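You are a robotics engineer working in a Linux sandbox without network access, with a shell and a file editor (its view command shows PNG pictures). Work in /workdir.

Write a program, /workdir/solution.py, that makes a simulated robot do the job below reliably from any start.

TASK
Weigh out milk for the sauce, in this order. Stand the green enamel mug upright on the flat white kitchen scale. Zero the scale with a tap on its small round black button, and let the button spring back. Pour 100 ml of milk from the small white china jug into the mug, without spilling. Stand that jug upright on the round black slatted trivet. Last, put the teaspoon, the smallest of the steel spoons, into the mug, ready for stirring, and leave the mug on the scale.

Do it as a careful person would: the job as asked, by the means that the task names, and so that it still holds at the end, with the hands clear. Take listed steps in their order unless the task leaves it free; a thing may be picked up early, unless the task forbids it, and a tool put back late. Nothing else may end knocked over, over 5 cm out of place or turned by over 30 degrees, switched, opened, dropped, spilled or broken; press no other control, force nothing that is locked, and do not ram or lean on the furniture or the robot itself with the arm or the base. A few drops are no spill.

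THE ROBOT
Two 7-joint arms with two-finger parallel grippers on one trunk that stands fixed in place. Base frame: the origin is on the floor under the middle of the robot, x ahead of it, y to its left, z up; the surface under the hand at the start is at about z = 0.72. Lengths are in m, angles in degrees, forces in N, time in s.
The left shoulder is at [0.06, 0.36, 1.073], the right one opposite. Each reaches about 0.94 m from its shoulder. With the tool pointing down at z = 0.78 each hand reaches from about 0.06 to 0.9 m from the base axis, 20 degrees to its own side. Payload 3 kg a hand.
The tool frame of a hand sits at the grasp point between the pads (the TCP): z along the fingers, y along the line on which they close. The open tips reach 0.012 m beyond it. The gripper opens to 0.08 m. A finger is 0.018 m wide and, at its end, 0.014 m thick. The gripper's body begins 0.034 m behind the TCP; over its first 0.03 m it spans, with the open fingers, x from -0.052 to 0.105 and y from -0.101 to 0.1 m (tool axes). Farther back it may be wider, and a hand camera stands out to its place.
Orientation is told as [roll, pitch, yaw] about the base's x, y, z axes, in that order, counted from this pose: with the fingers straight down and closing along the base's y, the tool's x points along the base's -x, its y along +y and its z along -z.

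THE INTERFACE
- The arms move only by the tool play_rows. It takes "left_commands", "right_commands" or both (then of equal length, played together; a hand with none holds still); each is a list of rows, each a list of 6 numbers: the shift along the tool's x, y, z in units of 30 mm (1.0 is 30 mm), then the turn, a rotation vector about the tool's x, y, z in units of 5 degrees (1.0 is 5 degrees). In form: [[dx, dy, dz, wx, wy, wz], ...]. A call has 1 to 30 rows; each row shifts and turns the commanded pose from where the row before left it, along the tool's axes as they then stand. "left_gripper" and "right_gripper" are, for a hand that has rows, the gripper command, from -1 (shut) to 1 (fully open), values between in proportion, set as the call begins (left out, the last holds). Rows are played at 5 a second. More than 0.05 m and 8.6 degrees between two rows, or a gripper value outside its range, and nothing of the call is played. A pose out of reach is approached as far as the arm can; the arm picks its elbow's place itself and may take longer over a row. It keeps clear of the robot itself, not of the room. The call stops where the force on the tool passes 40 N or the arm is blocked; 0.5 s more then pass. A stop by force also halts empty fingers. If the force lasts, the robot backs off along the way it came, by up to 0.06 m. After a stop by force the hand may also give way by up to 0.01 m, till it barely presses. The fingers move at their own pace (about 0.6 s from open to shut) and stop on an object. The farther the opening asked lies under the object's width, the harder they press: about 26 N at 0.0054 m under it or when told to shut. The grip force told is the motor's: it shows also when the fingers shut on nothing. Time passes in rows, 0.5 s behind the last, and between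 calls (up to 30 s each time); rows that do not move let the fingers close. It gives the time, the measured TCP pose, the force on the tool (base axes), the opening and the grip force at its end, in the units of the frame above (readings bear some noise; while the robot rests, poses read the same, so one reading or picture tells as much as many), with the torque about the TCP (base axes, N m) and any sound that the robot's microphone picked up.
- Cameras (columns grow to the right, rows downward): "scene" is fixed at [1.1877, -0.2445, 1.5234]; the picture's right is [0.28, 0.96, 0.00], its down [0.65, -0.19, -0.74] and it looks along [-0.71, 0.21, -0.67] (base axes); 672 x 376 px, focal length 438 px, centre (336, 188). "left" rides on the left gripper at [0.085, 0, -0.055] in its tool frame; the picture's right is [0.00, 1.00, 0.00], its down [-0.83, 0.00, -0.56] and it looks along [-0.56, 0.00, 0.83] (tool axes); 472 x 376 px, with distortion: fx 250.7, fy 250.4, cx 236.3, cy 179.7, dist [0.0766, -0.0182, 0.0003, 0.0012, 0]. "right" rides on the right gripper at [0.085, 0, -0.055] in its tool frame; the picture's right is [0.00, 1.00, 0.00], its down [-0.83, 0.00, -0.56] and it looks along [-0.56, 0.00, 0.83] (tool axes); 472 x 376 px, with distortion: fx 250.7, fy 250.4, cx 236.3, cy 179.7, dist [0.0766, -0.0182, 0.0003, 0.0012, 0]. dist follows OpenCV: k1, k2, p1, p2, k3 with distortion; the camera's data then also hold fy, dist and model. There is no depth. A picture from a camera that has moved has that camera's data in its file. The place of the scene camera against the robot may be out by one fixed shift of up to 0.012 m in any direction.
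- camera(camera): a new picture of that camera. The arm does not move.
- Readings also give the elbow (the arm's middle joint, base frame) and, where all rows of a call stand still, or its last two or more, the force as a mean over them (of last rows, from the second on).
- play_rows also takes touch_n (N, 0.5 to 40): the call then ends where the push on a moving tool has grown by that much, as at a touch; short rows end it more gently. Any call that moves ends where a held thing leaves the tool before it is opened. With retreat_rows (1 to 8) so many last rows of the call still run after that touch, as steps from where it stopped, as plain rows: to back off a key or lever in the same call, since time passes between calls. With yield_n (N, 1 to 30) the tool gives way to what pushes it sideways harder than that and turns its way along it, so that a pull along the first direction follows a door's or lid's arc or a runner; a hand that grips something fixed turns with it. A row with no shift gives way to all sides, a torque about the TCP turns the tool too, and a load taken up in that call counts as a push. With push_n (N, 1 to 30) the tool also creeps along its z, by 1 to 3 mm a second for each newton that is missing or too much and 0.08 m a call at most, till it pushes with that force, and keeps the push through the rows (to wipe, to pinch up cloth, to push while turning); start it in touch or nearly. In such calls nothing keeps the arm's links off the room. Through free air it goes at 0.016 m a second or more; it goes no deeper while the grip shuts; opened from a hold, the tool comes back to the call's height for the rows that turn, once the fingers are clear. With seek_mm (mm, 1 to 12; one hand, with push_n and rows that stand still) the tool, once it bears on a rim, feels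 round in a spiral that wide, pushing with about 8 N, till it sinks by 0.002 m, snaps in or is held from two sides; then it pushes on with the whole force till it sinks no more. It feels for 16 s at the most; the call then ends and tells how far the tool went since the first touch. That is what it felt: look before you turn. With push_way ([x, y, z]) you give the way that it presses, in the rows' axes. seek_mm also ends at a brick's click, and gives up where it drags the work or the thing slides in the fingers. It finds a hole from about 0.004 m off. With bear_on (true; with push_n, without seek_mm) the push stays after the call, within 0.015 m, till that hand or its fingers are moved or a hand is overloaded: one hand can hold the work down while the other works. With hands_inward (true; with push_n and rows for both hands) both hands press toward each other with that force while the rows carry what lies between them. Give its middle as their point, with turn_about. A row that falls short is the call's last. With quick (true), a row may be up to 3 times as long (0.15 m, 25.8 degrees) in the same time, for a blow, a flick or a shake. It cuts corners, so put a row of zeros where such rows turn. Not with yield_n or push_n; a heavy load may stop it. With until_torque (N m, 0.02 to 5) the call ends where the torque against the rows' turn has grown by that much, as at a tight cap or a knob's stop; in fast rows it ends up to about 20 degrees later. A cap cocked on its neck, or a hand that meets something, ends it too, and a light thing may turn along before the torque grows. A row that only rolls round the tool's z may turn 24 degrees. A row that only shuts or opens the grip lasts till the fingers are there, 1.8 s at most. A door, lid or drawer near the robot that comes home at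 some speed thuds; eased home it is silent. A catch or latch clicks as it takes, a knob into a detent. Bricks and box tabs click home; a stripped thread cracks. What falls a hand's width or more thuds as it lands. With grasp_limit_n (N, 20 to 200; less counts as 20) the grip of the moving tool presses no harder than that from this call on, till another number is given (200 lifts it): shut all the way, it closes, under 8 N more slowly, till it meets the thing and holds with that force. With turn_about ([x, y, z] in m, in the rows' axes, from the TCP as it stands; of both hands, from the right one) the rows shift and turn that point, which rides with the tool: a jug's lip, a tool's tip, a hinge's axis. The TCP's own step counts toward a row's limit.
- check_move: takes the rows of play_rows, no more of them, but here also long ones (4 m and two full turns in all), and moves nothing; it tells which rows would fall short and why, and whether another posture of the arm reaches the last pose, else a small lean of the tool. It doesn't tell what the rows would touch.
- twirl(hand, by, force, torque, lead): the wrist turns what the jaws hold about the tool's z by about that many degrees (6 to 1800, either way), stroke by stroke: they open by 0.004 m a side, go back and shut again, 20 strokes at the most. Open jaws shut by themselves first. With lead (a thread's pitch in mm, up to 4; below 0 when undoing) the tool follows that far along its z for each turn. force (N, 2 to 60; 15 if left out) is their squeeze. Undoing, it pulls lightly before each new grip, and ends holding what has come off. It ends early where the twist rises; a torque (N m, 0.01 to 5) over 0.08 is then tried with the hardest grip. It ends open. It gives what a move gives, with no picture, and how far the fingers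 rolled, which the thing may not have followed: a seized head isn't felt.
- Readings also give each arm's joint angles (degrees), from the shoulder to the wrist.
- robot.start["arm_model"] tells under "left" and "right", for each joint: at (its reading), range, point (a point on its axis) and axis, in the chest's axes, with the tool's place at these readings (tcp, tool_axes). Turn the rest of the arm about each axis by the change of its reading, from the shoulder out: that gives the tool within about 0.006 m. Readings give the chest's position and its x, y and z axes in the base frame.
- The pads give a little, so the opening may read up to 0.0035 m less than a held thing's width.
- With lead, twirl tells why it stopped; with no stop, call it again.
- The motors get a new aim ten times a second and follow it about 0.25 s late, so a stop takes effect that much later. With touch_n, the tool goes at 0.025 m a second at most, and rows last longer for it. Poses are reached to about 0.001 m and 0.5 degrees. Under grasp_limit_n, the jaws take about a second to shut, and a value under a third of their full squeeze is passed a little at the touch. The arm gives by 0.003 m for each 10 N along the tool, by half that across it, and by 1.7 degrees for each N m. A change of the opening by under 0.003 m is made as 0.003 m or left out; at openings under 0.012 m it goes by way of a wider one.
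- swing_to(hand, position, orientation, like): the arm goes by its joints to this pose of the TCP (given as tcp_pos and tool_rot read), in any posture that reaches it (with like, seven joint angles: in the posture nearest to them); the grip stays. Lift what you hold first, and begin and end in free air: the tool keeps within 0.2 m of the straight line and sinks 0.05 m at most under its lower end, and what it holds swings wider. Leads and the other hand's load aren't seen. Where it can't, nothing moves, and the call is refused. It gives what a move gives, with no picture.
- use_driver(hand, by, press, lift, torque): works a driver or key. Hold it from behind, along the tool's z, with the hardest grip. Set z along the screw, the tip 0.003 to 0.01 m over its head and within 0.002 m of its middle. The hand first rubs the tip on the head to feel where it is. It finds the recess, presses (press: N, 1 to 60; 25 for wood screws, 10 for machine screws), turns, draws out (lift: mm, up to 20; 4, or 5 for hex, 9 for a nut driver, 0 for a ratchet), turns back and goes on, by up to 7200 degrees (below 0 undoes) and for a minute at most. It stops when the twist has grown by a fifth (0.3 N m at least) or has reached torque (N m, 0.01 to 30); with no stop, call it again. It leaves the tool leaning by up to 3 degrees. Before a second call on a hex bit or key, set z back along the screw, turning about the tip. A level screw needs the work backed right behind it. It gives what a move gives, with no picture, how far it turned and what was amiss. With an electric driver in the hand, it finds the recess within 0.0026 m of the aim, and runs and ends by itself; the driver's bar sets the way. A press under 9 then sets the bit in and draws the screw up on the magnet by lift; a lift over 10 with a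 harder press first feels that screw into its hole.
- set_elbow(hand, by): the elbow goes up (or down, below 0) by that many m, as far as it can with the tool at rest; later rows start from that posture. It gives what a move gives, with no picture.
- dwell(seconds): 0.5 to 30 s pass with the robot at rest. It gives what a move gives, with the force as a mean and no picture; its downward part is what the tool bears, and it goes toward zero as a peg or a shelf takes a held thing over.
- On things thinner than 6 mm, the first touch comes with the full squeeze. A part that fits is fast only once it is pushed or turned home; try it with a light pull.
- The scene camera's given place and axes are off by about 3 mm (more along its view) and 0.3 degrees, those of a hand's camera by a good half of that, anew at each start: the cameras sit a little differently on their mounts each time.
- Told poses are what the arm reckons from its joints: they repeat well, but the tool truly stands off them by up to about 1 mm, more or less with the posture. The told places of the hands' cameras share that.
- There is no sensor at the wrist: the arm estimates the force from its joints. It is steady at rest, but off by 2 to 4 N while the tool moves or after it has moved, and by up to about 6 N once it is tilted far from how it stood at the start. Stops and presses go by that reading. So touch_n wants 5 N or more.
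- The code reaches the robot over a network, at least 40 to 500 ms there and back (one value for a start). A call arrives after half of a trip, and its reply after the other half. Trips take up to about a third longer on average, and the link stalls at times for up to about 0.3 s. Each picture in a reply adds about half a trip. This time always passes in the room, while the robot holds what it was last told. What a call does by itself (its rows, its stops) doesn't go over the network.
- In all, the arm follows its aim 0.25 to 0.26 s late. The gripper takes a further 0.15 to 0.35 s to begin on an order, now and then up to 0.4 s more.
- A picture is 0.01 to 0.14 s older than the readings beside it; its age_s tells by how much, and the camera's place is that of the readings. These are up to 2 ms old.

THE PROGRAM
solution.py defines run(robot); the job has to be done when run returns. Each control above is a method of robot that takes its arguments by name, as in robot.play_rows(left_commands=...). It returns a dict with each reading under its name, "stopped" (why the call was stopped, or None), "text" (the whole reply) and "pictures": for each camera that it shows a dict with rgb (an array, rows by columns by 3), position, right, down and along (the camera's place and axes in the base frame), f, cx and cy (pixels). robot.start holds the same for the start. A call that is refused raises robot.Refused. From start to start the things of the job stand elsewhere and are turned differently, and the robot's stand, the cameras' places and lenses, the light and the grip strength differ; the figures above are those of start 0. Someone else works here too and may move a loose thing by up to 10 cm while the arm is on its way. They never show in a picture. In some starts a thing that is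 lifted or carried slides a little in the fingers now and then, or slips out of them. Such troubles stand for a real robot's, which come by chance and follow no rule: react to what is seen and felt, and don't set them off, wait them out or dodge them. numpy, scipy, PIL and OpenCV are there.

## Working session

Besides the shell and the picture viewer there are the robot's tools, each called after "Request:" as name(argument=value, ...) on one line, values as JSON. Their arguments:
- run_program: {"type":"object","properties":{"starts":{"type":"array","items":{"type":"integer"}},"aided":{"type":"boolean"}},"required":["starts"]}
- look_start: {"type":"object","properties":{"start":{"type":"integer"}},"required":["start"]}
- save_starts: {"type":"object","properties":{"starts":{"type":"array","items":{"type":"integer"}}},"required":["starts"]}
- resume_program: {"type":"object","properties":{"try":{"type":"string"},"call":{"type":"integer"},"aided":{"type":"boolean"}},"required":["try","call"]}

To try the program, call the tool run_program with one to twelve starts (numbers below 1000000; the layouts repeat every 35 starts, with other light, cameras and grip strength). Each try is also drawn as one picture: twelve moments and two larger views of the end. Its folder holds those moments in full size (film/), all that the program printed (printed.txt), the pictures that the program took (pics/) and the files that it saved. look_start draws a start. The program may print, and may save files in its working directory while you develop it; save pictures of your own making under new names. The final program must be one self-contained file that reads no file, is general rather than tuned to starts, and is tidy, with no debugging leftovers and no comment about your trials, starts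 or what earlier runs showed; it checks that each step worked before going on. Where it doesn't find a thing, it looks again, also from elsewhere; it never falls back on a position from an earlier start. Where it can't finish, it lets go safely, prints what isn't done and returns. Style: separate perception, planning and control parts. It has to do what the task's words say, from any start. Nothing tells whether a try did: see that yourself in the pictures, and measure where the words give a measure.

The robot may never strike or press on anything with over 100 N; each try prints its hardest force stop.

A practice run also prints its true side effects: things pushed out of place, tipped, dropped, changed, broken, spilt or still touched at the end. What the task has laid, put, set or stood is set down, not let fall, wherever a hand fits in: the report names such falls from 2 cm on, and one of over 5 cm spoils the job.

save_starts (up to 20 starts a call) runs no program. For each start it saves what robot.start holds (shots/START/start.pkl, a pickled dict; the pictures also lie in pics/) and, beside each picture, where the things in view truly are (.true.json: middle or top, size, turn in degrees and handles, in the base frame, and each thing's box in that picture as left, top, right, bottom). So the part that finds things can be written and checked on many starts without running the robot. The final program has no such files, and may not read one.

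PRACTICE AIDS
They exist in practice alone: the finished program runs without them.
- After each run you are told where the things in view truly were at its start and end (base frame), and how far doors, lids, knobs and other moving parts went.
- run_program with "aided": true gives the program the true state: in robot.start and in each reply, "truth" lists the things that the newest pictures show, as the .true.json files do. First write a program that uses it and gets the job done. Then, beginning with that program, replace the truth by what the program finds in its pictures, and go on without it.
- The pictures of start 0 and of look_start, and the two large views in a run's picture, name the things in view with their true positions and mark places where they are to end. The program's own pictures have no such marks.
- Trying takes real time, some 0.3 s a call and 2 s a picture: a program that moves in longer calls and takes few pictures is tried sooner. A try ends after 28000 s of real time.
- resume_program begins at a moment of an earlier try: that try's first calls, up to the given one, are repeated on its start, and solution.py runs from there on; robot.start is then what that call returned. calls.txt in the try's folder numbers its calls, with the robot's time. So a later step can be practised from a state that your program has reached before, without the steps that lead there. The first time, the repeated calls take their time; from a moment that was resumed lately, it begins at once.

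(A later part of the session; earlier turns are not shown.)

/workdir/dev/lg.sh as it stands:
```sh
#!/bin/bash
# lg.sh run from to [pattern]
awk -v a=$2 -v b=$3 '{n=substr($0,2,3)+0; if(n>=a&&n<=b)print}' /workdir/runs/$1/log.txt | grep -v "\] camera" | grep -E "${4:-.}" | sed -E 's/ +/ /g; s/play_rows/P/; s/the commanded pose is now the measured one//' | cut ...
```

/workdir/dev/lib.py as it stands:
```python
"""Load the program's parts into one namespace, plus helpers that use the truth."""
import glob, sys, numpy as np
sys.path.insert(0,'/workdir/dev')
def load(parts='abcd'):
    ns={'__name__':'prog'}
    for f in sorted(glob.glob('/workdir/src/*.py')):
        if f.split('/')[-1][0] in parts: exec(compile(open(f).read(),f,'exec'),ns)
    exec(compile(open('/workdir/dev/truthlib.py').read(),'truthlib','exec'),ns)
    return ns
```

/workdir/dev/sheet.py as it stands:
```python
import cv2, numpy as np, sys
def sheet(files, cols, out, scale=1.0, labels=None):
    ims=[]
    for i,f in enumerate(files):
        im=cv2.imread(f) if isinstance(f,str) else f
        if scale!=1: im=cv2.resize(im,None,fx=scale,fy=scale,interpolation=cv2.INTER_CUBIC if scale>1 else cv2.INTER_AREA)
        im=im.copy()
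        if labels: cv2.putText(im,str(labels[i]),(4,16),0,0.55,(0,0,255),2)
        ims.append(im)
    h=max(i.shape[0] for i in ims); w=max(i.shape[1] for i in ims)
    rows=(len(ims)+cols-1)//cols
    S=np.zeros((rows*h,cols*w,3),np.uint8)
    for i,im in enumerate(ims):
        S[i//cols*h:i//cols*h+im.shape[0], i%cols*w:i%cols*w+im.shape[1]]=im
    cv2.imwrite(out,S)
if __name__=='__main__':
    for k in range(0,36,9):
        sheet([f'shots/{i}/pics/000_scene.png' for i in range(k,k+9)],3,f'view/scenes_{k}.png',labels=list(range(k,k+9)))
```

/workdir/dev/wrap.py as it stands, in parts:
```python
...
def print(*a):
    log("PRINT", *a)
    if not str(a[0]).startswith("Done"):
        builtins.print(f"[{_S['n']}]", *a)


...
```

```bash
cd /workdir && cat src/b1_see.py src/b4_scene.py
```

```text
# ======================================================================================
# Perception
# ======================================================================================

class View:
    """A picture from a hand's camera, with the geometry to look up points of the room in it."""

    def __init__(self, picture, hand, opening, camera_offset=(0, 0, 0)):
        self.origin = picture["position"] + axes(hand) @ camera_offset
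        self.axes = np.array([picture[name] for name in ("right", "down", "along")], float)
        self.focal = np.array([picture["f"], picture.get("fy", picture["f"])], float)
        self.centre = np.array([picture["cx"], picture["cy"]], float) - 0.5
        self.lens = [float(k) for k in picture.get("dist", np.zeros(5))]
        self.rgb = np.asarray(picture["rgb"], np.float32)
        red, green, blue = np.moveaxis(np.log(cv2.GaussianBlur(self.rgb, (0, 0), 0.6) + 6), 2, 0)
        shown = np.ones(red.shape, np.float32)
        for side, piece in product((1, -1), FINGER_PIECES):
            corners = self.project(to_world(hand, (piece + [0, opening / 2, 0]) * [1, side, 1]))
            cv2.fillConvexPoly(shown, cv2.convexHull(corners.round().astype(np.int32)), 0)
        # Coolness, greenness and lightness; their differences do not depend on the light's colour.
        self.tones = np.dstack([blue - red, green - (red + blue) / 2, (red + green + blue) / 3,
                                cv2.erode(shown, np.ones((5, 5)))])
        self.wood = self._find_wood()

    def _find_wood(self):
        """Mask of the bare table top, which is the warmest of the tones that cover much of it."""
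        tones = self.sample(self.tones, Relief.places[60:150:2, 40:260:2] + TABLE * UP).reshape(-1, 4)
        tones = tones if tones[:, 3].sum() > 600 else self.tones[::4, ::4].reshape(-1, 4)
        tones = tones[tones[:, 3] > 0.999]
        typical = np.median(tones[np.abs(tones[:, 0] - np.percentile(tones[:, 0], 30)) < 0.07], axis=0)
        cool, green, light, _ = np.moveaxis(cv2.GaussianBlur(self.tones, (0, 0), 0.7) - typical, 2, 0)
        return ((cool > -0.24) & (cool < 0.14) & (np.abs(green) < 0.07) & (light > -0.9)).astype(np.float32)

    def project(self, points):
        local = ((points - self.origin) @ self.axes.T).astype(np.float32)
        x, y = np.moveaxis(np.clip(local[..., :2] / np.maximum(local[..., 2:], 1e-3), -1.3, 1.3), -1, 0)
        k1, k2, p1, p2, k3 = self.lens
        rr = x * x + y * y
        gain = 1 + rr * (k1 + rr * (k2 + rr * k3)) + 2 * (p1 * y + p2 * x)
        return (np.stack([x * gain + p2 * rr, y * gain + p1 * rr], -1) * self.focal + self.centre).astype(np.float32)

    def sample(self, image, points):
        """The image's values at a two-dimensional array of points; zero outside the picture."""
        return cv2.remap(image, self.project(points), None, cv2.INTER_LINEAR)

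    def silhouette(self, things, balls=()):
        """Mask of the pixels that the things and the balls (centre, radius) cover, with a margin."""
        shapes = [to_world(pose, outline.pieces) for kind, pose in things.items() for outline in OUTLINES[kind]]
        shapes += [[centre + radius * BALL] for centre, radius in balls if (centre - self.origin) @ self.axes[2] > radius]
        mask = np.zeros(self.wood.shape, np.uint8)
        for shape in shapes:
            for piece in self.project(np.array(shape)):
                cv2.fillConvexPoly(mask, cv2.convexHull(piece.round().astype(np.int32)), 1)
        return cv2.dilate(mask, np.ones((9, 9))) > 0

    def hide(self, things, balls=()):
        """Leave what the things and the balls cover out of all further look-ups."""
        self.tones[self.silhouette(things, balls), 3] = 0

    def verdicts(self, things):
        """For each pixel: -1 for bare table, 1 for clutter, 0 for the fingers and the known things."""
        other = ndimage.binary_opening(self.wood < 0.5, np.ones((2, 2)))
        other |= ndimage.binary_fill_holes(ndimage.binary_closing(other, iterations=2))
        return (np.where(other, ~self.silhouette(things), -1) * (self.tones[..., 3] > 0.5)).astype(np.float32)

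    def pixel_size(self, point):
        return np.linalg.norm(point[:3] - self.origin) / self.focal[0]

    def outline(self, pieces, spacing):
        """Points on the outline of a union of convex pieces, and the outward directions there."""
        local = (pieces - self.origin) @ self.axes.T
        depth = np.maximum(local[..., 2], 0.01)
        flat = np.clip(local[..., :2] / depth[..., None], -3, 3)
        low, high = np.clip([flat.min((0, 1)), flat.max((0, 1))], -1.1, 1.1)
        zoom = 400 / max((high - low).max(), 0.01)
        canvas = np.zeros((408, 408), np.uint8)
        for piece in ((flat - low) * zoom + 4) * 16:
            cv2.fillConvexPoly(canvas, cv2.convexHull(piece.astype(np.int32)), 1, shift=4)
        step = max(2, int(spacing / depth.mean() * zoom))
        found = [np.zeros((0, 4))]
        for chain in cv2.findContours(canvas, cv2.RETR_LIST, cv2.CHAIN_APPROX_NONE)[0]:
            chain = chain[:, 0]
            along = (np.roll(chain, -4, 0) - np.roll(chain, 4, 0))[::step]
            if len(chain) > 30:
                found.append(np.c_[(chain[::step] - 4) / zoom + low, -along[:, 1], along[:, 0]])
        found = np.vstack(found)
        nearest = cKDTree(flat.reshape(-1, 2)).query(found[:, :2])[1]
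        points = np.c_[found[:, :2], np.ones(len(found))] * depth.reshape(-1, 1)[nearest]
        outward = found[:, 2:] / np.maximum(np.linalg.norm(found[:, 2:], axis=1, keepdims=True), 1e-6)
        return points @ self.axes + self.origin, outward @ self.axes[:2]


def rings(count, *sections):
    return np.vstack([ring(radius, z, count) for radius, z in sections])


def joined(sections):
    """Convex pieces that link each section of a shape to the next."""
    return np.array([np.vstack(pair) for pair in zip(sections, sections[1:])])


def strap(curve, half_width, half_thickness):
    """Pieces of a handle that follows a curve in the x-z plane."""
    curve = np.array(curve)
    knots = np.arange(len(curve))
    path = CubicSpline(knots, curve)(np.linspace(0, knots[-1], 2 * len(curve)))
    blob = np.array([(x, y, z) for x, z in half_thickness * ring(1, 0, 12)[:, :2] for y in (-half_width, half_width, 0)])
    return joined([blob + [x, 0, z] for x, z in path])


def slab(half, corner, low, high):
    arcs = ring(1, 0, 36) @ axes(make_pose((0, 0, 0), yaw=5)).T
    rim = corner * arcs + np.sign(arcs) * [half[0] - corner, half[1] - corner, 0]
    rim = np.vstack([np.linspace(a, b, 6, endpoint=False) for a, b in zip(rim, np.roll(rim, -1, 0))])
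    return joined([rim + low * UP, rim + high * UP])


def hoop(radius, z, thickness):
    section = thickness * ring(1, 0, 12)[:, [0, 2, 1]] + [radius, 0, z]
    return joined([to_world(make_pose((0, 0, 0), yaw=yaw), section) for yaw in range(0, 361, 10)])


BALL = np.vstack([ring(np.sqrt(1 - z * z), z, 10) for z in (-0.9, -0.5, 0, 0.5, 0.9)])
OPEN_PAD = np.array(list(product((-0.0062, 0.0082), (0.0395, 0.0501), (-0.0118, 0.0047))))
FINGER_PIECES = [np.array(list(product((-0.009, 0.009), (0, 0.015), (-0.011, 0.012)))),
                 np.array([(x, y, z) for x in (-0.012, 0.012)
                           for y, z in ((0, 0.008), (0.017, 0), (0.031, 0.035), (0.033, 0.07), (0.003, 0.07))])]

# How tones rise from outside an outline to inside it: weights of coolness, greenness, lightness.
PALE, DARK, GREEN, ENAMEL, STEEL, SHADED, GLASS = np.array(
    [(4, 0, 1.5), (1, 0, -4), (1, 7, -0.8), (3, -10, 1.5), (6, 0, 0), (0, 0, -6), (5, 10, -4)], float)

# An outline is that of some convex pieces, with the tone step across it, how deep inside that tone
# is probed, and its share of the score. A beacon has pairs of points in and around a thing that
# serve from any side; tried on a grid of some spacing, it places the thing's anchor within the slack.
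Outline = namedtuple("Outline", "pieces tone depth share")
Beacon = namedtuple("Beacon", "inside outside tone spacing slack")
OUTLINES = {
    "mug": [Outline(np.vstack([joined([ring(MUG_WALL - 0.003, 0), ring(MUG_WALL, 0.006), ring(MUG_WALL, 0.04),
                                       ring(MUG_WALL, MUG_HEIGHT - 0.004), ring(MUG_RIM + 0.001, MUG_HEIGHT - 0.001)]),
                               strap(MUG_HANDLE, 0.006, 0.0012)]), GREEN, 0.003, 0.45),
            Outline(hoop(MUG_RIM, MUG_HEIGHT - 0.0007, 0.0014), DARK, 0.0014, 0.25),
            Outline(ring(MUG_RIM - 0.0014, MUG_HEIGHT)[None], ENAMEL, 0.008, 0.3)],
    "jug": [Outline(np.vstack([joined([jug_ring(radius, z) for radius, z in JUG_PROFILE]),
                               strap(JUG_HANDLE, 0.006, 0.0045)]), PALE, 0.004, 0.85),
            Outline(jug_ring(JUG_PROFILE[-1][0] - 0.003, 0.1)[None], SHADED, 0.002, 0.15)],
    "spoon": [Outline(joined([ring(1, 0, 8)[:, [2, 0, 1]] * [0, half, 0.001] + [x, 0, z] for x, half, z in part]),
                      STEEL, 0.002, 0.5) for part in (SPOON_PROFILE[:6], SPOON_PROFILE[5:])],
    "scale": [Outline(slab(SCALE_HALF, SCALE_CORNER, 0.004, SCALE_HEIGHT), PALE, 0.012, 0.76),
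              Outline((SCALE_BUTTON + ring(0.009, -0.0005))[None], DARK, 0.002, 0.12),
              Outline(SCALE_DISPLAY + slab(DISPLAY_HALF, 0.001, 0, 0), GLASS, 0.002, 0.12)],
    "trivet": [Outline(joined([ring(TRIVET_RADIUS, z, 72) for z in (TRIVET_HEIGHT - 0.006, TRIVET_HEIGHT)]),
                       DARK, 0.006, 1.0)],
    "pads": [Outline(np.array([OPEN_PAD, OPEN_PAD * [1, -1, 1]]), SHADED / 2, 0.003, 1.0)],
}
BEACONS = {
    "mug": [Beacon(rings(12, (0.037, 0.008), (0.04, 0.04), (0.04, 0.065), (0.043, 0.079)),
                   rings(12, (0.062, 0.0), (0.062, 0.04), (0.062, 0.085), (0.03, 0.08)),
                   np.array([1.5, 7.0, -1.5]), 0.008, 0.02),
            Beacon(rings(12, (0.043, 0.079), (0.043, 0.079)), rings(12, (0.037, 0.08), (0.049, 0.08)),
                   SHADED / 2, 0.003, 0.004)],
    "jug": [Beacon(rings(10, (0.026, 0.02), (0.026, 0.05), (0.026, 0.09)),
                   rings(10, (0.056, 0.0), (0.056, 0.05), (0.056, 0.11)), PALE, 0.008, 0.018)],
    "spoon": [Beacon(rings(12, (0.005, 0.01), (0.009, 0.01)), ring(0.029, 0.005, 24), STEEL, 0.005, 0.01)],
    "scale": [Beacon(rings(12, (0.04, 0.018), (0.072, 0.018)), ring(0.135, 0.0, 24), PALE, 0.008, 0.036)],
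    "trivet": [Beacon(ring(0.084, 0.016, 24), ring(0.105, 0.0, 24), DARK, 0.008, 0.015)],
}
ANCHORS = {kind: np.array([0.046 * (kind == "spoon"), 0, 0]) for kind in BEACONS}
Sighting = namedtuple("Sighting", "score pose")
UNSEEN = Sighting(0.0, np.zeros(6))


def best_of(sightings):
    return max(sightings, key=lambda sighting: sighting.score)


def contrast(view, inside, outside, weights):
    """For each row of point pairs: summed agreement with the expected tone steps, and pairs seen."""
    inner, outer = view.sample(view.tones, inside), view.sample(view.tones, outside)
    seen = np.minimum(inner[..., 3], outer[..., 3]) > 0.999
    return (np.tanh((inner - outer)[..., :3] @ weights) * seen).sum(-1), seen.sum(-1)


def outline_votes(kind, views, pose, reach, frame, shifts):
    """For each outline: its share, and for each shift its agreement and the part seen, in whole outlines."""
    turns = axes(frame) @ axes(shifts) @ axes(frame).T
    pivots = to_world(frame, shifts[:, :3])[:, None]
    for pieces, weights, depth, share in OUTLINES[kind]:
        votes, most = np.zeros((2, len(shifts))), 1
        for view in views:
            points, outward = view.outline(to_world(pose, pieces), max(0.002, reach / 2, 2.5 * view.pixel_size(pose)))
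            if len(points):
                width = max(reach, 1.2 * view.pixel_size(pose))
                pair = [(points + by * outward - frame[:3]) @ turns.transpose(0, 2, 1) + pivots
                        for by in (-min(width, depth), width)]
                votes += contrast(view, *pair, weights)
                most = max(most, len(points))
        yield share, *votes / most


def outline_scores(kind, views, pose, reach, frame=None, shifts=np.zeros((1, 6))):
    """How well the thing's outlines lie on edges, for each shift of its pose within the frame.

    An outline is marked down if much of it is out of view.
    """
    votes = outline_votes(kind, views, pose, reach, pose if frame is None else frame, shifts)
    return sum(share * agreement / np.maximum(seen, 0.65) for share, agreement, seen in votes)


def glimpse(kind, view, pose):
    """Scores of just the part of a thing that is in view, at its pose and elsewhere, and that part's size."""
    shifts = level_shifts(0.09, 61)
    here = np.hypot(*shifts.T[:2]) < 0.012
    votes = outline_votes(kind, [view], pose, 0.002 if kind == "mug" else 0.004, pose, shifts)
    agreement, seen = sum(share * np.array(pair) for share, *pair in votes)
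    part = seen[here].mean()
    scores = agreement / np.maximum(seen, max(part, 0.1))
    return scores[here].max(), scores[~here].max(), part


def fit(kind, views, pose, frame=None, free=(0, 1, 5), span=(0.012, 12.0), rounds=4):
    """Slide and turn a pose, along the free coordinates of a frame, till its outlines fit best."""
    free = free[:2] if kind == "trivet" else free
    grid = np.array(list(product(np.linspace(-1, 1, 7), repeat=len(free))))
    shifts = np.zeros((len(grid), 6))
    shifts[:, free] = grid * np.repeat(span, 3)[list(free)]
    for stage in range(rounds):
        pivot = pose if frame is None else frame
        scaled = shifts / 2.2 ** stage
        scores = outline_scores(kind, views, pose, max(0.0012, span[0] / 2.5 / 2 ** stage), pivot, scaled)
        weights = np.exp((scores - scores.max()) / 0.01)
        pose = compose(compose(pivot, weights @ scaled / weights.sum()), compose(invert(pivot), pose))
    return Sighting(outline_scores(kind, views, pose, 0.002)[0], pose)


def likely_places(kind, beacon, views, foot, centre, half):
    """The places within a box at which a beacon answers, the likeliest first."""
    xs, ys = (c + np.arange(-h, h, beacon.spacing) for c, h in zip(centre, half))
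    places = np.array(list(product(xs, ys, [foot])))
    agreement, seen = np.zeros((2, len(places)))
    for view, part in product(views, np.array_split(np.arange(len(places)), len(places) // 8000 + 1)):
        outside = places[part, None] + beacon.outside
        more, pairs = contrast(view, places[part, None] + beacon.inside, outside, beacon.tone)
        agreement[part] += more * (view.sample(view.wood, outside).mean(1) ** 2 if kind == "spoon" else 1)
        seen[part] += pairs
    scores = (agreement / (seen + 0.3 * len(beacon.inside))).reshape(len(xs), len(ys))
    peaks = np.flatnonzero((scores == ndimage.maximum_filter(scores, 7)) & (scores > 0.1))
    return places[peaks[np.argsort(-scores.flat[peaks])]]


def level_shifts(half, count):
    return np.pad(list(product(np.linspace(-half, half, count), repeat=2)), ((0, 0), (0, 4)))


def best_turns(kind, views, place, slack, count):
    """The best rough poses of a thing with its anchor near a place, each turned another way."""
    shifts = level_shifts(slack, 5)
    poses = [make_pose(place - ANCHORS[kind][0] * heading(yaw), yaw=yaw)
             for yaw in np.arange(0.0, 360, {"trivet": 360, "spoon": 8}.get(kind, 12))]
    table = np.array([outline_scores(kind, views, pose, slack / 2, pose, shifts) for pose in poses])
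    scores = table.max(1)
    scores[scores < ndimage.maximum_filter1d(scores, 5, mode="wrap")] = -1
    return [compose(poses[i], shifts[table[i].argmax()]) for i in np.argsort(-scores)[:count]]


def vetted(kind, views, sighting):
    """Mark down look-alikes: a teaspoon whose steel goes on past an end, a trivet without bare table around it."""
    doubts = []
    if kind == "spoon":
        inside, *sides = (to_world(sighting.pose, [[(end * x, y, 0.005) for x in (0.078, 0.084, 0.09)] for end in (-1, 1)])
                          for y in (0, -0.025, 0.025))
        doubts = [np.min([contrast(view, inside, side, STEEL)[0] for side in sides], 0).max() / 3 for view in views]
    if kind == "trivet":
        around = to_world(sighting.pose, ring(TRIVET_RADIUS + 0.015, 0.01)[None])
        doubts = [(view.sample(view.tones, around)[..., 3] * (1 - view.sample(view.wood, around))).mean() for view in views]
    return sighting._replace(score=sighting.score * (1 - 0.5 * max(0, sum(doubts)) / max(1, len(views))))


def refit(kind, view, pose):
    """The fit of a thing at about its place, turned as before unless another way fits clearly better."""
    kept = best_of(fit(kind, [view], pose, span=span) for span in ((0.012, 12.0), (0.003, 3.0)))
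    turn = best_turns(kind, [view], to_world(kept.pose, ANCHORS[kind]), 0.004, 1)[0]
    turned = fit(kind, [view], turn, span=(0.004, 9.0))
    return vetted(kind, [view], turned if turned.score > kept.score + 0.04 else kept)


def corroborated(kind, views, sighting):
    """Score a sighting by the two views that show it best, allowing each camera a small error of its own."""
    scores = sorted(vetted(kind, [view], fit(kind, [view], sighting.pose, span=(0.003, 2.0), rounds=2)).score
                    for view in views)
    return sighting._replace(score=np.mean(scores[-2:]))


def search(kind, views, foot=TABLE, centre=(0.58, 0.0), half=(0.42, 0.66), count=8):
    """The best fit of a thing that stands within a box, turned any way."""
    rough, sightings = [], [UNSEEN]
    for beacon in BEACONS[kind]:
        for place in likely_places(kind, beacon, views, foot, centre, half)[:count // len(BEACONS[kind])]:
            showing = [view for view in views if view.sample(view.tones, place + ring(0.03, 0.02, 6)[None])[..., 3].any()]
            pose = best_turns(kind, showing, place, beacon.slack, 1)[0]
            sighting = fit(kind, showing, pose, span=(0.6 * beacon.slack, 9.0), rounds=3)
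            rough.append((vetted(kind, showing, sighting), showing))
    for sighting, showing in sorted(rough, key=lambda pair: -pair[0].score)[:3]:
        turns = best_turns(kind, showing, to_world(sighting.pose, ANCHORS[kind]), 0.004, 2)
        sighting = best_of(vetted(kind, showing, fit(kind, showing, pose, span=(0.005, 9.0))) for pose in turns)
        sightings.append(corroborated(kind, views, sighting))
    return best_of(sightings)


def camera_offset(picture, hand, elsewhere):
    """How far, in the hand's frame, a camera sits from its told place, going by the open finger pads.

    A second picture, taken elsewhere, makes up for dark things behind the dark pads.
    """
    view = View(dict(picture, rgb=np.maximum(picture["rgb"], elsewhere["rgb"])), hand, FULL_OPENING)
    view.tones[..., 3] = 1
    pads = fit("pads", [view], hand, free=(0, 1, 2), rounds=5)
    return -to_world(invert(hand), pads.pose[:3]) * (pads.score > 0.5)


def fit_hold(kind, view, hand, hold, margin):
    """The hand's pose in the frame of the thing it holds, which may have slid or swung between the pads.

    A change counts only if it betters the score by the margin.
    """
    expected = compose(hand, invert(hold))
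    best = Sighting(outline_scores(kind, [view], expected, 0.002)[0] + margin, expected)
    for swing in (0, -16, 16):
        start = compose(compose(hand, make_pose((0, 0, 0), pitch=swing)), invert(hold))
        best = best_of([best, fit(kind, [view], start, hand, (0, 2, 4), (0.009, 12.0), 5)])
    return Sighting(best.score, compose(invert(best.pose), hand))


class Scene:
    """What is known about the things of the job and the clutter around them."""

    # Least scores at which a fit is believed where the thing is expected, at which it is believed
    # anywhere else, and at which no better one is sought.
    LIKELY = {"mug": 0.36, "jug": 0.45, "spoon": 0.5, "scale": 0.5, "trivet": 0.5}
    CLEAR = {"mug": 0.45, "jug": 0.55, "spoon": 0.58, "scale": 0.6, "trivet": 0.62}
    SURE = {"mug": 0.5, "jug": 0.7, "spoon": 0.72, "scale": 0.7, "trivet": 0.65}
    GLIMPSED = {"mug": 0.2, "scale": 0.42, "trivet": 0.38}  # the same for a part that shows where it should
    BASES = {"scale": SCALE_HEIGHT, "trivet": TRIVET_HEIGHT}

    def __init__(self):
        self.things = {}
        self.missing = ["scale", "trivet", "mug", "jug", "spoon"]
        self.carver = None

    def find_missing(self, views, bars):
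        """Search the whole table for the missing things."""
        for kind in list(self.missing):
            self._adopt(kind, self._search(kind, views), bars[kind])
        if not self.missing and self.carver is None:
            self.carver = Carver(views, self.things)

    def track(self, kind, view):
        """Find a thing again at or near its last place; if the view does not show it, it is missing."""
        last = self.things[kind]
        sighting = refit(kind, view, last)
        if sighting.score < self.SURE[kind]:
            nearby = self._search(kind, [view], centre=last[:2], half=(0.16, 0.16), count=4)
            sighting = nearby if nearby.score > sighting.score + 0.04 else sighting
        bars = self.LIKELY if flat_distance(sighting.pose, last) < 0.02 else self.CLEAR
        return self._adopt(kind, sighting, bars[kind])

    def in_place(self, kind, view):
        """Whether a thing is still at its place, going by the part in view; None if that is too small."""
        here, elsewhere, part = glimpse(kind, view, self.things[kind])
        return bool(here > max(self.GLIMPSED[kind], elsewhere - 0.04)) if part > 0.15 else None

    def carries(self, base, pose):
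        """Whether something at this pose stands on the scale or the trivet."""
        return any(flat_distance(pose, to_world(self.things[base], [x, 0, 0])) < radius - 0.01
                   for x, radius, _ in FOOTPRINTS[base])

    def relief(self, without=None):
        return self.carver.relief().with_things({kind: pose for kind, pose in self.things.items() if kind != without})

    def _search(self, kind, views, **box):
        """The best fit of a thing on the bare table within a box, or on the scale or the trivet."""
        sightings = [search(kind, views, **box)]
        for base, height in self.BASES.items():
            if kind in SOLIDS and base in self.things:
                on_base = search(kind, views, TABLE + height, self.things[base][:2], (0.09, 0.09), 4)
                sightings = [sighting for sighting in sightings if not self.carries(base, sighting.pose)]
                sightings.append(on_base if self.carries(base, on_base.pose) else UNSEEN)
        return best_of(sightings)

    def _adopt(self, kind, sighting, bar):
        self.missing = [other for other in self.missing if other != kind]
        if sighting.score >= bar:
            self.things[kind] = sighting.pose
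        else:
            self.missing.append(kind)
        return sighting.score >= bar
```

```bash
cd /workdir && W=215 dev/lg.sh 017_start88 166 290 'HOLD\|PLAN.*\[ *-\?0\.\|STOP\|PRINT\|left_gripper.: -1\|right_gripper.: -1\|P left [0-9]* {} .* w 0.00' | head -90
```

```text
grep: Invalid content of \{\}
```

```bash
cd /workdir && cat dev/lg.sh; W=200 dev/lg.sh 017_start88 166 290 | grep -E 'HOLD|PLAN|STOP|PRINT| w 0.00|SEE spoon' | cut -c1-170 | head -100
```

```text
#!/bin/bash
# lg.sh run from to [pattern]
awk -v a=$2 -v b=$3 '{n=substr($0,2,3)+0; if(n>=a&&n<=b)print}' /workdir/runs/$1/log.txt | grep -v "\] camera" | grep -E "${4:-.}" | sed -E 's/ +/ /g; s/play_rows/P/; s/the commanded pose is now the measured one//' | cut -c1-${W:-190}
[167 373.3] PLAN left 5.9 of 32 [-0.006 0. 0.015 0. 20. 0. ] [-19. -14. 9. 143. -10. 67. -31.]
[169 375.6] SEE spoon 0.9 [ 0.3859 0.4423 0.72 0. -0. -25.7752] err [0.9 0.3 0. ] [0. 0. 0.2] tilt 0
[171 378.4] SEE spoon 0.9 [ 0.3855 0.4418 0.72 0. -0. -25.6524] err [ 0.5 -0.2 0. ] [0. 0. 0.3] tilt 0
[173 384.3] P left 4 {'left_gripper': -1.0} -> [0.3795, 0.4447, 0.7353, -0.1, 20.1, -25.8] w 0.006 g 24.1 F [0.1, 0.5, -0.2] q [-18, 22, 4, 152, -35, 25, -6] 
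[174 384.3] HOLD spoon 0.48 [-0.012 0. 0.0214 0. 1.8162 -0. ] err [-1.3 0.6 -8.8] [-0.1 18.3 0.2] tilt 0
[175 387.0] P left 5 {} -> [0.3792, 0.4446, 0.755, -0.1, 20.1, -25.8] w 0.006 g 24.5 F [0.6, -0.4, -1.1] q [-20, 18, 5, 154, -32, 28, -9] 
[176 387.0] HOLD spoon 0.56 [-0.0059 0. 0.0149 0. 20. 0. ] err [-0.5 0. 0.1] [-0.1 0.1 0.2] tilt 0
[177 389.2] P left 2 {} -> [0.3792, 0.445, 0.7623, -0.1, 20.1, -25.8] w 0.006 g 24.9 F [1.3, -1.0, -1.7] q [-20, 17, 6, 154, -31, 29, -10] 
[178 389.2] HOLD spoon 0.55 [-0.0059 -0. 0.0149 0. 20. 0. ] err [-0.5 0.4 0.4] [-0.1 0.1 0.2] tilt 0
[179 394.0] P left 16 {} -> [0.3558, 0.2225, 0.7604, 0.2, 20.2, -13.2] w 0.006 g 25.6 F [0.5, 0.7, -1.8] q [-3, 19, 23, 154, -10, 30, 17] 
[180 398.1] P left 16 {} -> [0.3318, -0.0, 0.7596, -0.2, 20.0, -0.5] w 0.006 g 25.2 F [-1.6, -0.4, -1.9] q [17, 31, 29, 135, -1, 32, 45] 
[181 398.1] HOLD spoon 0.56 [-0.0059 -0. 0.0149 -0. 20. 0. ] err [-1.3 -0.1 0.7] [-0.2 0. 0.6] tilt 0
[182 400.9] P left 5 {'touch_n': 8} -> [0.3318, 0.0002, 0.7463, -0.2, 20.0, -0.5] w 0.006 g 25.2 F [-1.3, -1.3, -1.1] q [18, 33, 28, 135, -2, 30, 45] 
[183 404.1] P left 12 {'touch_n': 6} -> [0.332, -0.0001, 0.7352, -0.2, 20.0, -0.5] w 0.006 g 24.9 F [-1.7, -0.4, 0.3] q [19, 35, 27, 134, -3, 29, 46] STOP stopped in row 
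[186 409.4] SEE spoon 0.87 [ 0.3392 0.0003 0.72 0. -0. -0.6558] err [0.2 0.3 0. ] [0. 0. 0.3] tilt 0
[188 419.1] PLAN left 2.8 of 75 [ -0.048 0. 0.015 0. 20. 180. ] [ 30. -22. 33. 154. -9. 35. -112.]
[190 421.4] SEE spoon 0.91 [ 0.3379 -0.0004 0.72 0. -0. -0.8431] err [-1.1 -0.4 0. ] [0. 0. 0.2] tilt 0
[192 424.3] SEE spoon 0.93 [ 0.3386 -0.0002 0.72 0. -0. -0.8233] err [-0.4 -0.2 0. ] [0. 0. 0.2] tilt 0
[194 430.0] P left 4 {'left_gripper': -1.0} -> [0.2909, 0.0, 0.7352, 0.0, 19.7, 179.3] w 0.0082 g 25.0 F [-0.2, 0.0, 1.1] q [21, 33, 31, 140, -98, 30, -39] 
[195 430.0] HOLD spoon 0.79 [ -0.0486 -0. 0.0159 0. 23.8171 180. ] err [-0.7 -0.6 -4.1] [0. 4.1 0.3] tilt 0
[196 432.6] P left 5 {} -> [0.2906, -0.0, 0.755, 0.0, 19.7, 179.3] w 0.0082 g 25.1 F [0.0, -1.1, -1.5] q [20, 29, 32, 142, -94, 29, -43] 
[197 432.6] HOLD spoon 0.93 [ -0.0486 -0. 0.0159 0. 23.8171 180. ] err [-1. -1.6 -4.3] [0. 4.1 0.3] tilt 0
[198 434.8] P left 2 {} -> [0.2909, 0.0, 0.7602, 0.0, 19.7, 179.3] w 0.0082 g 25.3 F [0.0, -1.3, -1.2] q [20, 28, 33, 143, -93, 29, -44] 
[199 434.8] HOLD spoon 0.93 [ -0.0486 -0. 0.0159 0. 23.8171 180. ] err [-0.7 -0.6 -4.1] [0. 4.1 0.3] tilt 0
[200 437.5] P left 17 {} -> [0.3178, 0.048, 0.7715, 0.1, 12.9, 179.1] w 0.0 g 19.3 F [-0.8, -0.8, -0.5] q [11, 24, 30, 147, -86, 19, -58] STOP stopped in row 5 (left hand
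[204 445.3] PRINT Trying again: the spoon slipped out.
[206 452.2] PLAN left 0.0 of 9 [-40. 19. 90. 125. -16. 80. 14.]
[208 454.4] SEE spoon 0.82 [ 0.3465 0.0251 0.72 0. -0. -1.3597] err [0.5 0.1 3. ] [0. 0. 0.6] tilt 13
[210 459.7] PLAN left 0.9 of 12 [-19. 1. 44. 134. -18. 31. 44.]
[215 474.0] PLAN left 3.1 of 73 [ -0.048 0. 0.015 0. 20. 180. ] [-55. 48. 118. 152. -68. 68. -75.]
[217 476.3] SEE spoon 0.9 [ 0.3453 0.0243 0.72 0. -0. -1.809 ] err [-0.7 -0.7 3. ] [0. 0. 0.2] tilt 13
[219 479.1] SEE spoon 0.89 [ 0.3463 0.0243 0.72 0. -0. -1.783 ] err [ 0.3 -0.7 3. ] [0. 0. 0.2] tilt 13
[220 483.0] P left 10 {'touch_n': 8} -> [0.2992, 0.0248, 0.7351, 0.0, 20.3, 178.3] w 0.0276 g 0.1 F [-0.1, -0.4, -0.4] q [-12, 51, 58, 145, -110, 53, -46] STOP stopped in
[221 485.1] P left 4 {'left_gripper': -1.0} -> [0.2992, 0.0249, 0.7351, 0.0, 20.3, 178.3] w 0.0077 g 24.8 F [-0.1, -0.4, -0.3] q [-12, 51, 58, 145, -110, 53, -46] 
[222 485.1] HOLD spoon 0.76 [ -0.0478 -0. 0.0147 0. 26.4335 180. ] err [-0.9 -1.5 -0.6] [0. 6.1 1.3] tilt 13
[223 487.7] P left 5 {} -> [0.299, 0.0258, 0.7545, 0.3, 19.9, 178.4] w 0.0077 g 24.2 F [0.2, -0.1, -1.9] q [-15, 48, 61, 147, -107, 52, -48] 
[224 487.7] HOLD spoon 0.93 [ -0.0478 -0. 0.0147 0. 26.4335 180. ] err [-0.2 -1.7 0.5] [-0.3 6.5 1.3] tilt 14
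[225 489.9] P left 2 {} -> [0.2985, 0.0255, 0.7595, 0.3, 19.8, 178.4] w 0.0077 g 24.3 F [0.2, -0.3, -1.8] q [-16, 47, 62, 147, -106, 51, -48] 
[226 489.9] HOLD spoon 0.94 [ -0.0478 -0. 0.0147 0. 26.4335 180. ] err [-0.7 -1. 0.4] [-0.3 6.6 1.3] tilt 14
[227 493.2] P left 18 {} -> [0.3427, 0.1365, 0.7811, 0.4, 6.5, 178.7] w 0.0 g 19.5 F [-0.7, -1.4, -1.2] q [-43, 39, 64, 154, -93, 35, -78] STOP stopped in row 9 (left han
[231 501.1] PRINT Trying again: the spoon slipped out.
[234 508.9] PLAN left 0.0 of 7 [ 13. -6. 21. 134. 2. 76. -2.]
[236 510.6] SEE spoon 0.84 [ 0.372 0.108 0.72 0. -0. -2.0206] err [-0. 1. 3.] [0. 0. 1.] tilt 13
[238 515.7] PLAN left 0.9 of 12 [-19. 1. 44. 134. -18. 31. 44.]
[243 529.8] PLAN right 3.8 of 64 [ -0.048 0. 0.015 0. 20. 180. ] [ 18. 1. 47. 131. -28. 43. -94.]
[245 532.1] SEE spoon 0.86 [ 0.3712 0.1075 0.72 0. -0. -2.0462] err [-0.8 0.5 3. ] [0. 0. 1.] tilt 13
[247 534.9] SEE spoon 0.88 [ 0.3716 0.1076 0.72 0. -0. -1.9235] err [-0.4 0.6 3. ] [0. 0. 1.1] tilt 13
[249 540.8] P right 4 {'right_gripper': -1.0} -> [0.3224, 0.1089, 0.7355, -0.2, 19.6, 177.8] w 0.0077 g 24.8 F [-1.6, 0.0, 0.9] q [34, 40, 26, 123, -78, 33, -52] 
[250 540.8] HOLD spoon 0.37 [ -0.0385 -0. 0.0081 0. -7.1146 180. ] err [-11.6 -2.5 29.6] [ 0.2 -26.7 -1.2] tilt 15
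[251 543.1] P right 5 {} -> [0.322, 0.109, 0.7511, -0.2, 19.6, 177.9] w 0.0 g 19.9 F [-0.9, -0.8, -1.2] q [33, 38, 27, 124, -76, 33, -54] STOP stopped in row 4 (right han
[255 550.9] PRINT Trying again: the spoon slipped out.
[258 558.8] PLAN left 0.0 of 7 [ 11. -6. 28. 133. 2. 76. -2.]
[260 560.5] SEE spoon 0.8 [ 0.3703 0.0917 0.72 0. -0. -7.78 ] err [ 1.3 -0.3 4. ] [ 0. 0. -1.8] tilt 18
[262 565.5] PLAN left 0.9 of 12 [-19. 1. 44. 134. -18. 31. 44.]
[267 579.2] PLAN right 3.8 of 62 [ -0.048 0. 0.015 0. 20. 180. ] [ 18. -1. 46. 132. -27. 45. -89.]
[269 581.5] SEE spoon 0.91 [ 0.3684 0.0916 0.72 0. -0. -7.1446] err [-0.6 -0.4 4. ] [ 0. 0. -1.1] tilt 18
[271 584.3] SEE spoon 0.91 [ 0.3693 0.0915 0.72 0. -0. -7.1247] err [ 0.3 -0.5 4. ] [ 0. 0. -1.1] tilt 18
[273 590.0] P right 4 {'right_gripper': -1.0} -> [0.3212, 0.1003, 0.7412, -0.7, 20.1, 172.3] w 0.0017 g 24.6 F [-1.1, 0.3, 10.5] q [34, 38, 26, 124, -77, 34, -48] 
[274 590.0] HOLD spoon 0.07 [ -0.0486 0. 0.0186 0. 27.0734 -180. ] err [-2.2 6.6 5.9] [0.7 7. 0.6] tilt 65
[275 592.6] P right 5 {} -> [0.3207, 0.0981, 0.756, -0.5, 20.0, 172.4] w 0.0012 g 25.0 F [-1.6, 0.0, -0.7] q [33, 36, 27, 126, -75, 34, -50] 
[276 592.6] HOLD spoon 0.09 [ -0.0481 0. 0.0149 0. 20. 180. ] err [-0.6 4. 22.1] [ 0.5 -0. -1.4] tilt 94
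[277 594.9] P right 2 {} -> [0.3213, 0.0984, 0.7611, -0.5, 20.0, 172.4] w 0.0012 g 25.0 F [-1.2, 0.6, -0.9] q [33, 35, 27, 126, -74, 34, -50] 
[278 594.9] HOLD spoon 0.12 [ -0.0481 0. 0.0149 0. 20. 180. ] err [ 0. 4.3 29.2] [ 0.5 -0. -1.4] tilt 94
[279 600.0] P right 17 {} -> [0.466, 0.231, 0.881, -0.3, -8.9, 139.1] w 0.0012 g 25.4 F [-2.9, -0.2, -0.3] q [22, 51, 42, 85, -27, 55, -71] 
[280 603.7] P right 17 {} -> [0.6628, 0.1946, 0.9421, 0.2, -39.6, 103.0] w 0.0 g 19.5 F [-2.4, -0.4, 1.1] q [8, 63, 49, 66, -6, 48, -69] STOP stopped in row 15 (right han
[284 611.8] PRINT Trying again: the spoon slipped out.
[286 618.7] PLAN left 0.0 of 12 [ -8. 40. 35. 75. -18. 96. 11.]
[288 620.4] SEE spoon 0.45 [ 0.7037 0.3056 0.72 0. -0. -1.6705] err [64.7 55.6 -4. ] [ 0. 0. 73.3] tilt 14
[290 626.8] PLAN left 0.9 of 8 [-7. 26. 20. 96. 14. 71. 60.]
```

```bash
cd /workdir/dev && cat runlib.py | head -50; python - <<'EOF'
import pickle,glob
for run in ['017_start88','017_start70','017_start82','014_start52','014_start41','014_start38','014_start58']:
    M=pickle.load(open(f'/workdir/runs/{run}/meta.pkl','rb')); last=None
    print(run)
    for m in M:
        t=m['truth'].get('teaspoon')
        if t and not m['load']:
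            key=(t['centre'],t['tilt'])
            if key!=last: print('  ',m['n'],{k:v for k,v in t.items() if k not in('name','box')})
            last=key
EOF
```

```text
import pickle, sys, cv2, glob
from lib import load
_main=__name__=='__main__'; ns=load('abcd'); globals().update(ns)
from sheet import sheet
np.set_printoptions(precision=4,suppress=True,linewidth=220)
def metas(run):
    M=pickle.load(open(f'/workdir/runs/{run}/meta.pkl','rb'))
    files=[f for f in sorted(glob.glob(f'/workdir/runs/{run}/pics/*.png'),key=lambda f:int(f.split('/')[-1].split('_')[0])) if not f.split('/')[-1].startswith('000')]
    files=files[len(files)-len(M):]
    for m,f in zip(M,files):
        assert m['side'] in f,(m['n'],f); m['file']=f
    return {m['n']:m for m in M}
def rview(run,m):
    rgb=cv2.imread(m['file'])[...,::-1]
    return View(dict(m['pic'],rgb=rgb),m['pose'],m['width'],offset_of(run,m['side']))
import functools
@functools.cache
def offset_of(run,side):
    m=next(m for m in metas(run).values() if m['side']==side and m['width']>0.0795)
    first=glob.glob(f'/workdir/runs/{run}/pics/000_{side}.png')[0]
    return camera_offset(dict(m['pic'],rgb=cv2.imread(m['file'])[...,::-1]),m['pose'],dict(rgb=cv2.imread(first)[...,::-1]))
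def label(im,t):
    im=np.ascontiguousarray(im); cv2.putText(im,str(t),(4,16),0,0.55,(0,0,255),2); return im
def warp(view,scale,res=0.0003):
    u,v=np.meshgrid(np.arange(-0.036,0.036,res),np.arange(-0.016,0.016,res))
    return view.sample(view.rgb,to_world(scale,SCALE_DISPLAY+np.dstack([-v,-u,0*u])))[...,::-1].astype(np.uint8)
if _main:
    ims=[]
    for a in sys.argv[2:]:
        run,nums=a.split(':'); M=metas(run)
        for n in nums.split(','):
            kinds=n.lstrip('0123456789'); n=int(n[:len(n)-len(kinds)]); m=M[n]; v=rview(run,m); th=[]
            if 'h' in kinds and m['load']: th.append((m['load'][1],compose(m['pose'],invert(m['load'][3]))))
            for c,k in zip('mjsct',('mug','jug','spoon','scale','trivet')):
                if c in kinds: th.append((k,m['things'][k]))
            ims.append(label(drawn(v,th,1) if kinds else v.rgb[...,::-1].astype(np.uint8),f'{run[-7:]} {n}'))
    sheet(ims,int(sys.argv[1]),'/workdir/view/a.png')

import re
def states_from_log(run):
    out={}; cur={}
    for l in open(f'/workdir/runs/{run}/log.txt'):
        m=re.match(r'\[ *(\d+) +[\d.]+\] (play_rows|swing_to) (left|right) .*-> (\[[^\]]*\]).* q (\[[^\]]*\])',l)
        if m: cur[m[3]]=(np.array(eval(m[4])),np.radians(eval(m[5])))
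        m=re.match(r'\[ *(\d+) ',l)
        if m: out[int(m[1])]=dict(cur)
    return out
_st=pickle.load(open('/workdir/shots/0/start.pkl','rb'))
ARMS={s:Arm(_st['arm_model'][s],np.array(_st['chest position']),np.array(_st['chest axes'])) for s in SIDES}
def masked(run,m,S):
017_start88
   2 {'centre': [0.385, 0.442, 0.727], 'size': [0.14, 0.029, 0.014], 'yaw': -26.0, 'tilt': 0, 'foot_top_z': [0.72, 0.734], 'handles': [[0.368, 0.45, 0.727]]}
   186 {'centre': [0.339, 0.0, 0.727], 'size': [0.14, 0.029, 0.014], 'yaw': -1.0, 'tilt': 0, 'foot_top_z': [0.72, 0.734], 'handles': [[0.319, 0.001, 0.727]]}
   208 {'centre': [0.346, 0.025, 0.727], 'size': [0.14, 0.029, 0.014], 'yaw': -2.0, 'tilt': 13, 'foot_top_z': [0.717, 0.738], 'handles': [[0.326, 0.026, 0.727]]}
   236 {'centre': [0.372, 0.107, 0.727], 'size': [0.14, 0.029, 0.014], 'yaw': -3.0, 'tilt': 13, 'foot_top_z': [0.717, 0.738], 'handles': [[0.352, 0.108, 0.727]]}
   250 {'centre': [0.372, 0.11, 0.727], 'size': [0.14, 0.029, 0.014], 'yaw': -1.0, 'tilt': 15, 'foot_top_z': [0.716, 0.738], 'handles': [[0.352, 0.11, 0.727]]}
   260 {'centre': [0.369, 0.092, 0.727], 'size': [0.14, 0.029, 0.014], 'yaw': -6.0, 'tilt': 18, 'foot_top_z': [0.716, 0.739], 'handles': [[0.35, 0.094, 0.727]]}
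   274 {'centre': [0.369, 0.088, 0.73], 'size': [0.14, 0.029, 0.014], 'yaw': -8.0, 'tilt': 65, 'foot_top_z': [0.711, 0.75], 'handles': [[0.349, 0.091, 0.729]]}
   288 {'centre': [0.639, 0.25, 0.741], 'size': [0.14, 0.029, 0.014], 'yaw': -75.0, 'tilt': 14, 'foot_top_z': [0.724, 0.757], 'handles': [[0.634, 0.269, 0.739]]}
017_start70
   2 {'centre': [0.486, 0.389, 0.727], 'size': [0.14, 0.029, 0.014], 'yaw': -141.0, 'tilt': 0, 'foot_top_z': [0.72, 0.734], 'handles': [[0.501, 0.401, 0.727]]}
   197 {'centre': [0.536, 0.161, 0.727], 'size': [0.14, 0.029, 0.014], 'yaw': -141.0, 'tilt': 0, 'foot_top_z': [0.72, 0.734], 'handles': [[0.551, 0.173, 0.727]]}
   227 {'centre': [0.799, 0.104, 0.794], 'size': [0.14, 0.029, 0.014], 'yaw': -140.0, 'tilt': 48, 'foot_top_z': [0.736, 0.851], 'handles': [[0.809, 0.113, 0.808]]}
017_start82
   2 {'centre': [0.426, 0.4, 0.727], 'size': [0.14, 0.029, 0.014], 'yaw': -5.0, 'tilt': 0, 'foot_top_z': [0.72, 0.734], 'handles': [[0.407, 0.401, 0.727]]}
   173 {'centre': [0.392, 0.475, 0.727], 'size': [0.14, 0.029, 0.014], 'yaw': -7.0, 'tilt': 13, 'foot_top_z': [0.717, 0.738], 'handles': [[0.373, 0.477, 0.727]]}
   206 {'centre': [0.343, -0.007, 0.727], 'size': [0.14, 0.029, 0.014], 'yaw': -4.0, 'tilt': 18, 'foot_top_z': [0.716, 0.739], 'handles': [[0.324, -0.005, 0.727]]}
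   216 {'centre': [0.343, -0.006, 0.727], 'size': [0.14, 0.029, 0.014], 'yaw': -3.0, 'tilt': 18, 'foot_top_z': [0.716, 0.739], 'handles': [[0.324, -0.005, 0.727]]}
   229 {'centre': [0.362, 0.036, 0.727], 'size': [0.14, 0.029, 0.014], 'yaw': -8.0, 'tilt': 13, 'foot_top_z': [0.717, 0.738], 'handles': [[0.343, 0.039, 0.727]]}
   243 {'centre': [0.362, 0.036, 0.73], 'size': [0.14, 0.029, 0.014], 'yaw': -15.0, 'tilt': 87, 'foot_top_z': [0.71, 0.751], 'handles': [[0.343, 0.041, 0.729]]}
   262 {'centre': [0.683, 0.105, 0.796], 'size': [0.14, 0.029, 0.014], 'yaw': -71.0, 'tilt': 92, 'foot_top_z': [0.735, 0.857], 'handles': [[0.679, 0.117, 0.81]]}
014_start52
   2 {'centre': [0.375, 0.417, 0.727], 'size': [0.14, 0.029, 0.014], 'yaw': -7.0, 'tilt': 0, 'foot_top_z': [0.72, 0.734], 'handles': [[0.356, 0.419, 0.727]]}
   201 {'centre': [0.375, 0.416, 0.727], 'size': [0.14, 0.029, 0.014], 'yaw': -7.0, 'tilt': 2, 'foot_top_z': [0.719, 0.735], 'handles': [[0.356, 0.419, 0.727]]}
   214 {'centre': [0.357, 0.363, 0.727], 'size': [0.14, 0.029, 0.014], 'yaw': -9.0, 'tilt': 13, 'foot_top_z': [0.717, 0.738], 'handles': [[0.338, 0.366, 0.727]]}
014_start41
   2 {'centre': [0.274, 0.546, 0.727], 'size': [0.14, 0.029, 0.014], 'yaw': 74.0, 'tilt': 0, 'foot_top_z': [0.72, 0.734], 'handles': [[0.269, 0.527, 0.727]]}
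   207 {'centre': [0.273, 0.546, 0.727], 'size': [0.14, 0.029, 0.014], 'yaw': 75.0, 'tilt': 3, 'foot_top_z': [0.719, 0.735], 'handles': [[0.268, 0.527, 0.727]]}
   220 {'centre': [0.29, 0.543, 0.727], 'size': [0.14, 0.029, 0.014], 'yaw': 59.0, 'tilt': 13, 'foot_top_z': [0.717, 0.738], 'handles': [[0.28, 0.526, 0.727]]}
   237 {'centre': [0.289, 0.543, 0.727], 'size': [0.14, 0.029, 0.014], 'yaw': 61.0, 'tilt': 12, 'foot_top_z': [0.717, 0.738], 'handles': [[0.28, 0.526, 0.727]]}
   251 {'centre': [0.279, 0.323, 0.728], 'size': [0.14, 0.029, 0.014], 'yaw': -5.0, 'tilt': 176, 'foot_top_z': [0.717, 0.739], 'handles': [[0.26, 0.325, 0.729]]}
014_start38
   2 {'centre': [0.595, 0.276, 0.727], 'size': [0.14, 0.029, 0.014], 'yaw': -172.0, 'tilt': 0, 'foot_top_z': [0.72, 0.734], 'handles': [[0.614, 0.278, 0.727]]}
   178 {'centre': [0.595, 0.275, 0.727], 'size': [0.14, 0.029, 0.014], 'yaw': -173.0, 'tilt': 3, 'foot_top_z': [0.719, 0.735], 'handles': [[0.614, 0.277, 0.727]]}
   189 {'centre': [0.602, 0.276, 0.727], 'size': [0.14, 0.029, 0.014], 'yaw': -172.0, 'tilt': 3, 'foot_top_z': [0.719, 0.735], 'handles': [[0.622, 0.279, 0.727]]}
   202 {'centre': [0.603, 0.276, 0.727], 'size': [0.14, 0.029, 0.014], 'yaw': -172.0, 'tilt': 2, 'foot_top_z': [0.719, 0.735], 'handles': [[0.622, 0.279, 0.727]]}
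   213 {'centre': [0.498, 0.001, 0.727], 'size': [0.14, 0.029, 0.014], 'yaw': 180.0, 'tilt': 0, 'foot_top_z': [0.72, 0.734], 'handles': [[0.518, 0.001, 0.727]]}
   222 {'centre': [0.498, 0.001, 0.727], 'size': [0.14, 0.029, 0.014], 'yaw': 179.0, 'tilt': 1, 'foot_top_z': [0.72, 0.734], 'handles': [[0.518, 0.0, 0.727]]}
   240 {'centre': [0.828, 0.053, 0.794], 'size': [0.14, 0.029, 0.014], 'yaw': -178.0, 'tilt': 49, 'foot_top_z': [0.735, 0.852], 'handles': [[0.841, 0.054, 0.808]]}
014_start58
   2 {'centre': [0.378, 0.458, 0.727], 'size': [0.14, 0.029, 0.014], 'yaw': 5.0, 'tilt': 0, 'foot_top_z': [0.72, 0.734], 'handles': [[0.359, 0.456, 0.727]]}
   197 {'centre': [0.301, -0.001, 0.727], 'size': [0.14, 0.029, 0.014], 'yaw': 0.0, 'tilt': 0, 'foot_top_z': [0.72, 0.734], 'handles': [[0.281, -0.001, 0.727]]}
   221 {'centre': [0.435, 0.177, 0.727], 'size': [0.14, 0.029, 0.014], 'yaw': -8.0, 'tilt': 0, 'foot_top_z': [0.72, 0.734], 'handles': [[0.415, 0.18, 0.727]]}
   239 {'centre': [0.435, 0.176, 0.727], 'size': [0.14, 0.029, 0.014], 'yaw': -7.0, 'tilt': 0, 'foot_top_z': [0.72, 0.734], 'handles': [[0.415, 0.179, 0.727]]}
   257 {'centre': [0.636, 0.209, 0.794], 'size': [0.14, 0.029, 0.014], 'yaw': -80.0, 'tilt': 49, 'foot_top_z': [0.736, 0.851], 'handles': [[0.634, 0.222, 0.808]]}
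```

```bash
cd /workdir/dev && python runlib.py 3 017_start88:192,195,219,222,247,250,271,274,276
```

```text
(no output)
```

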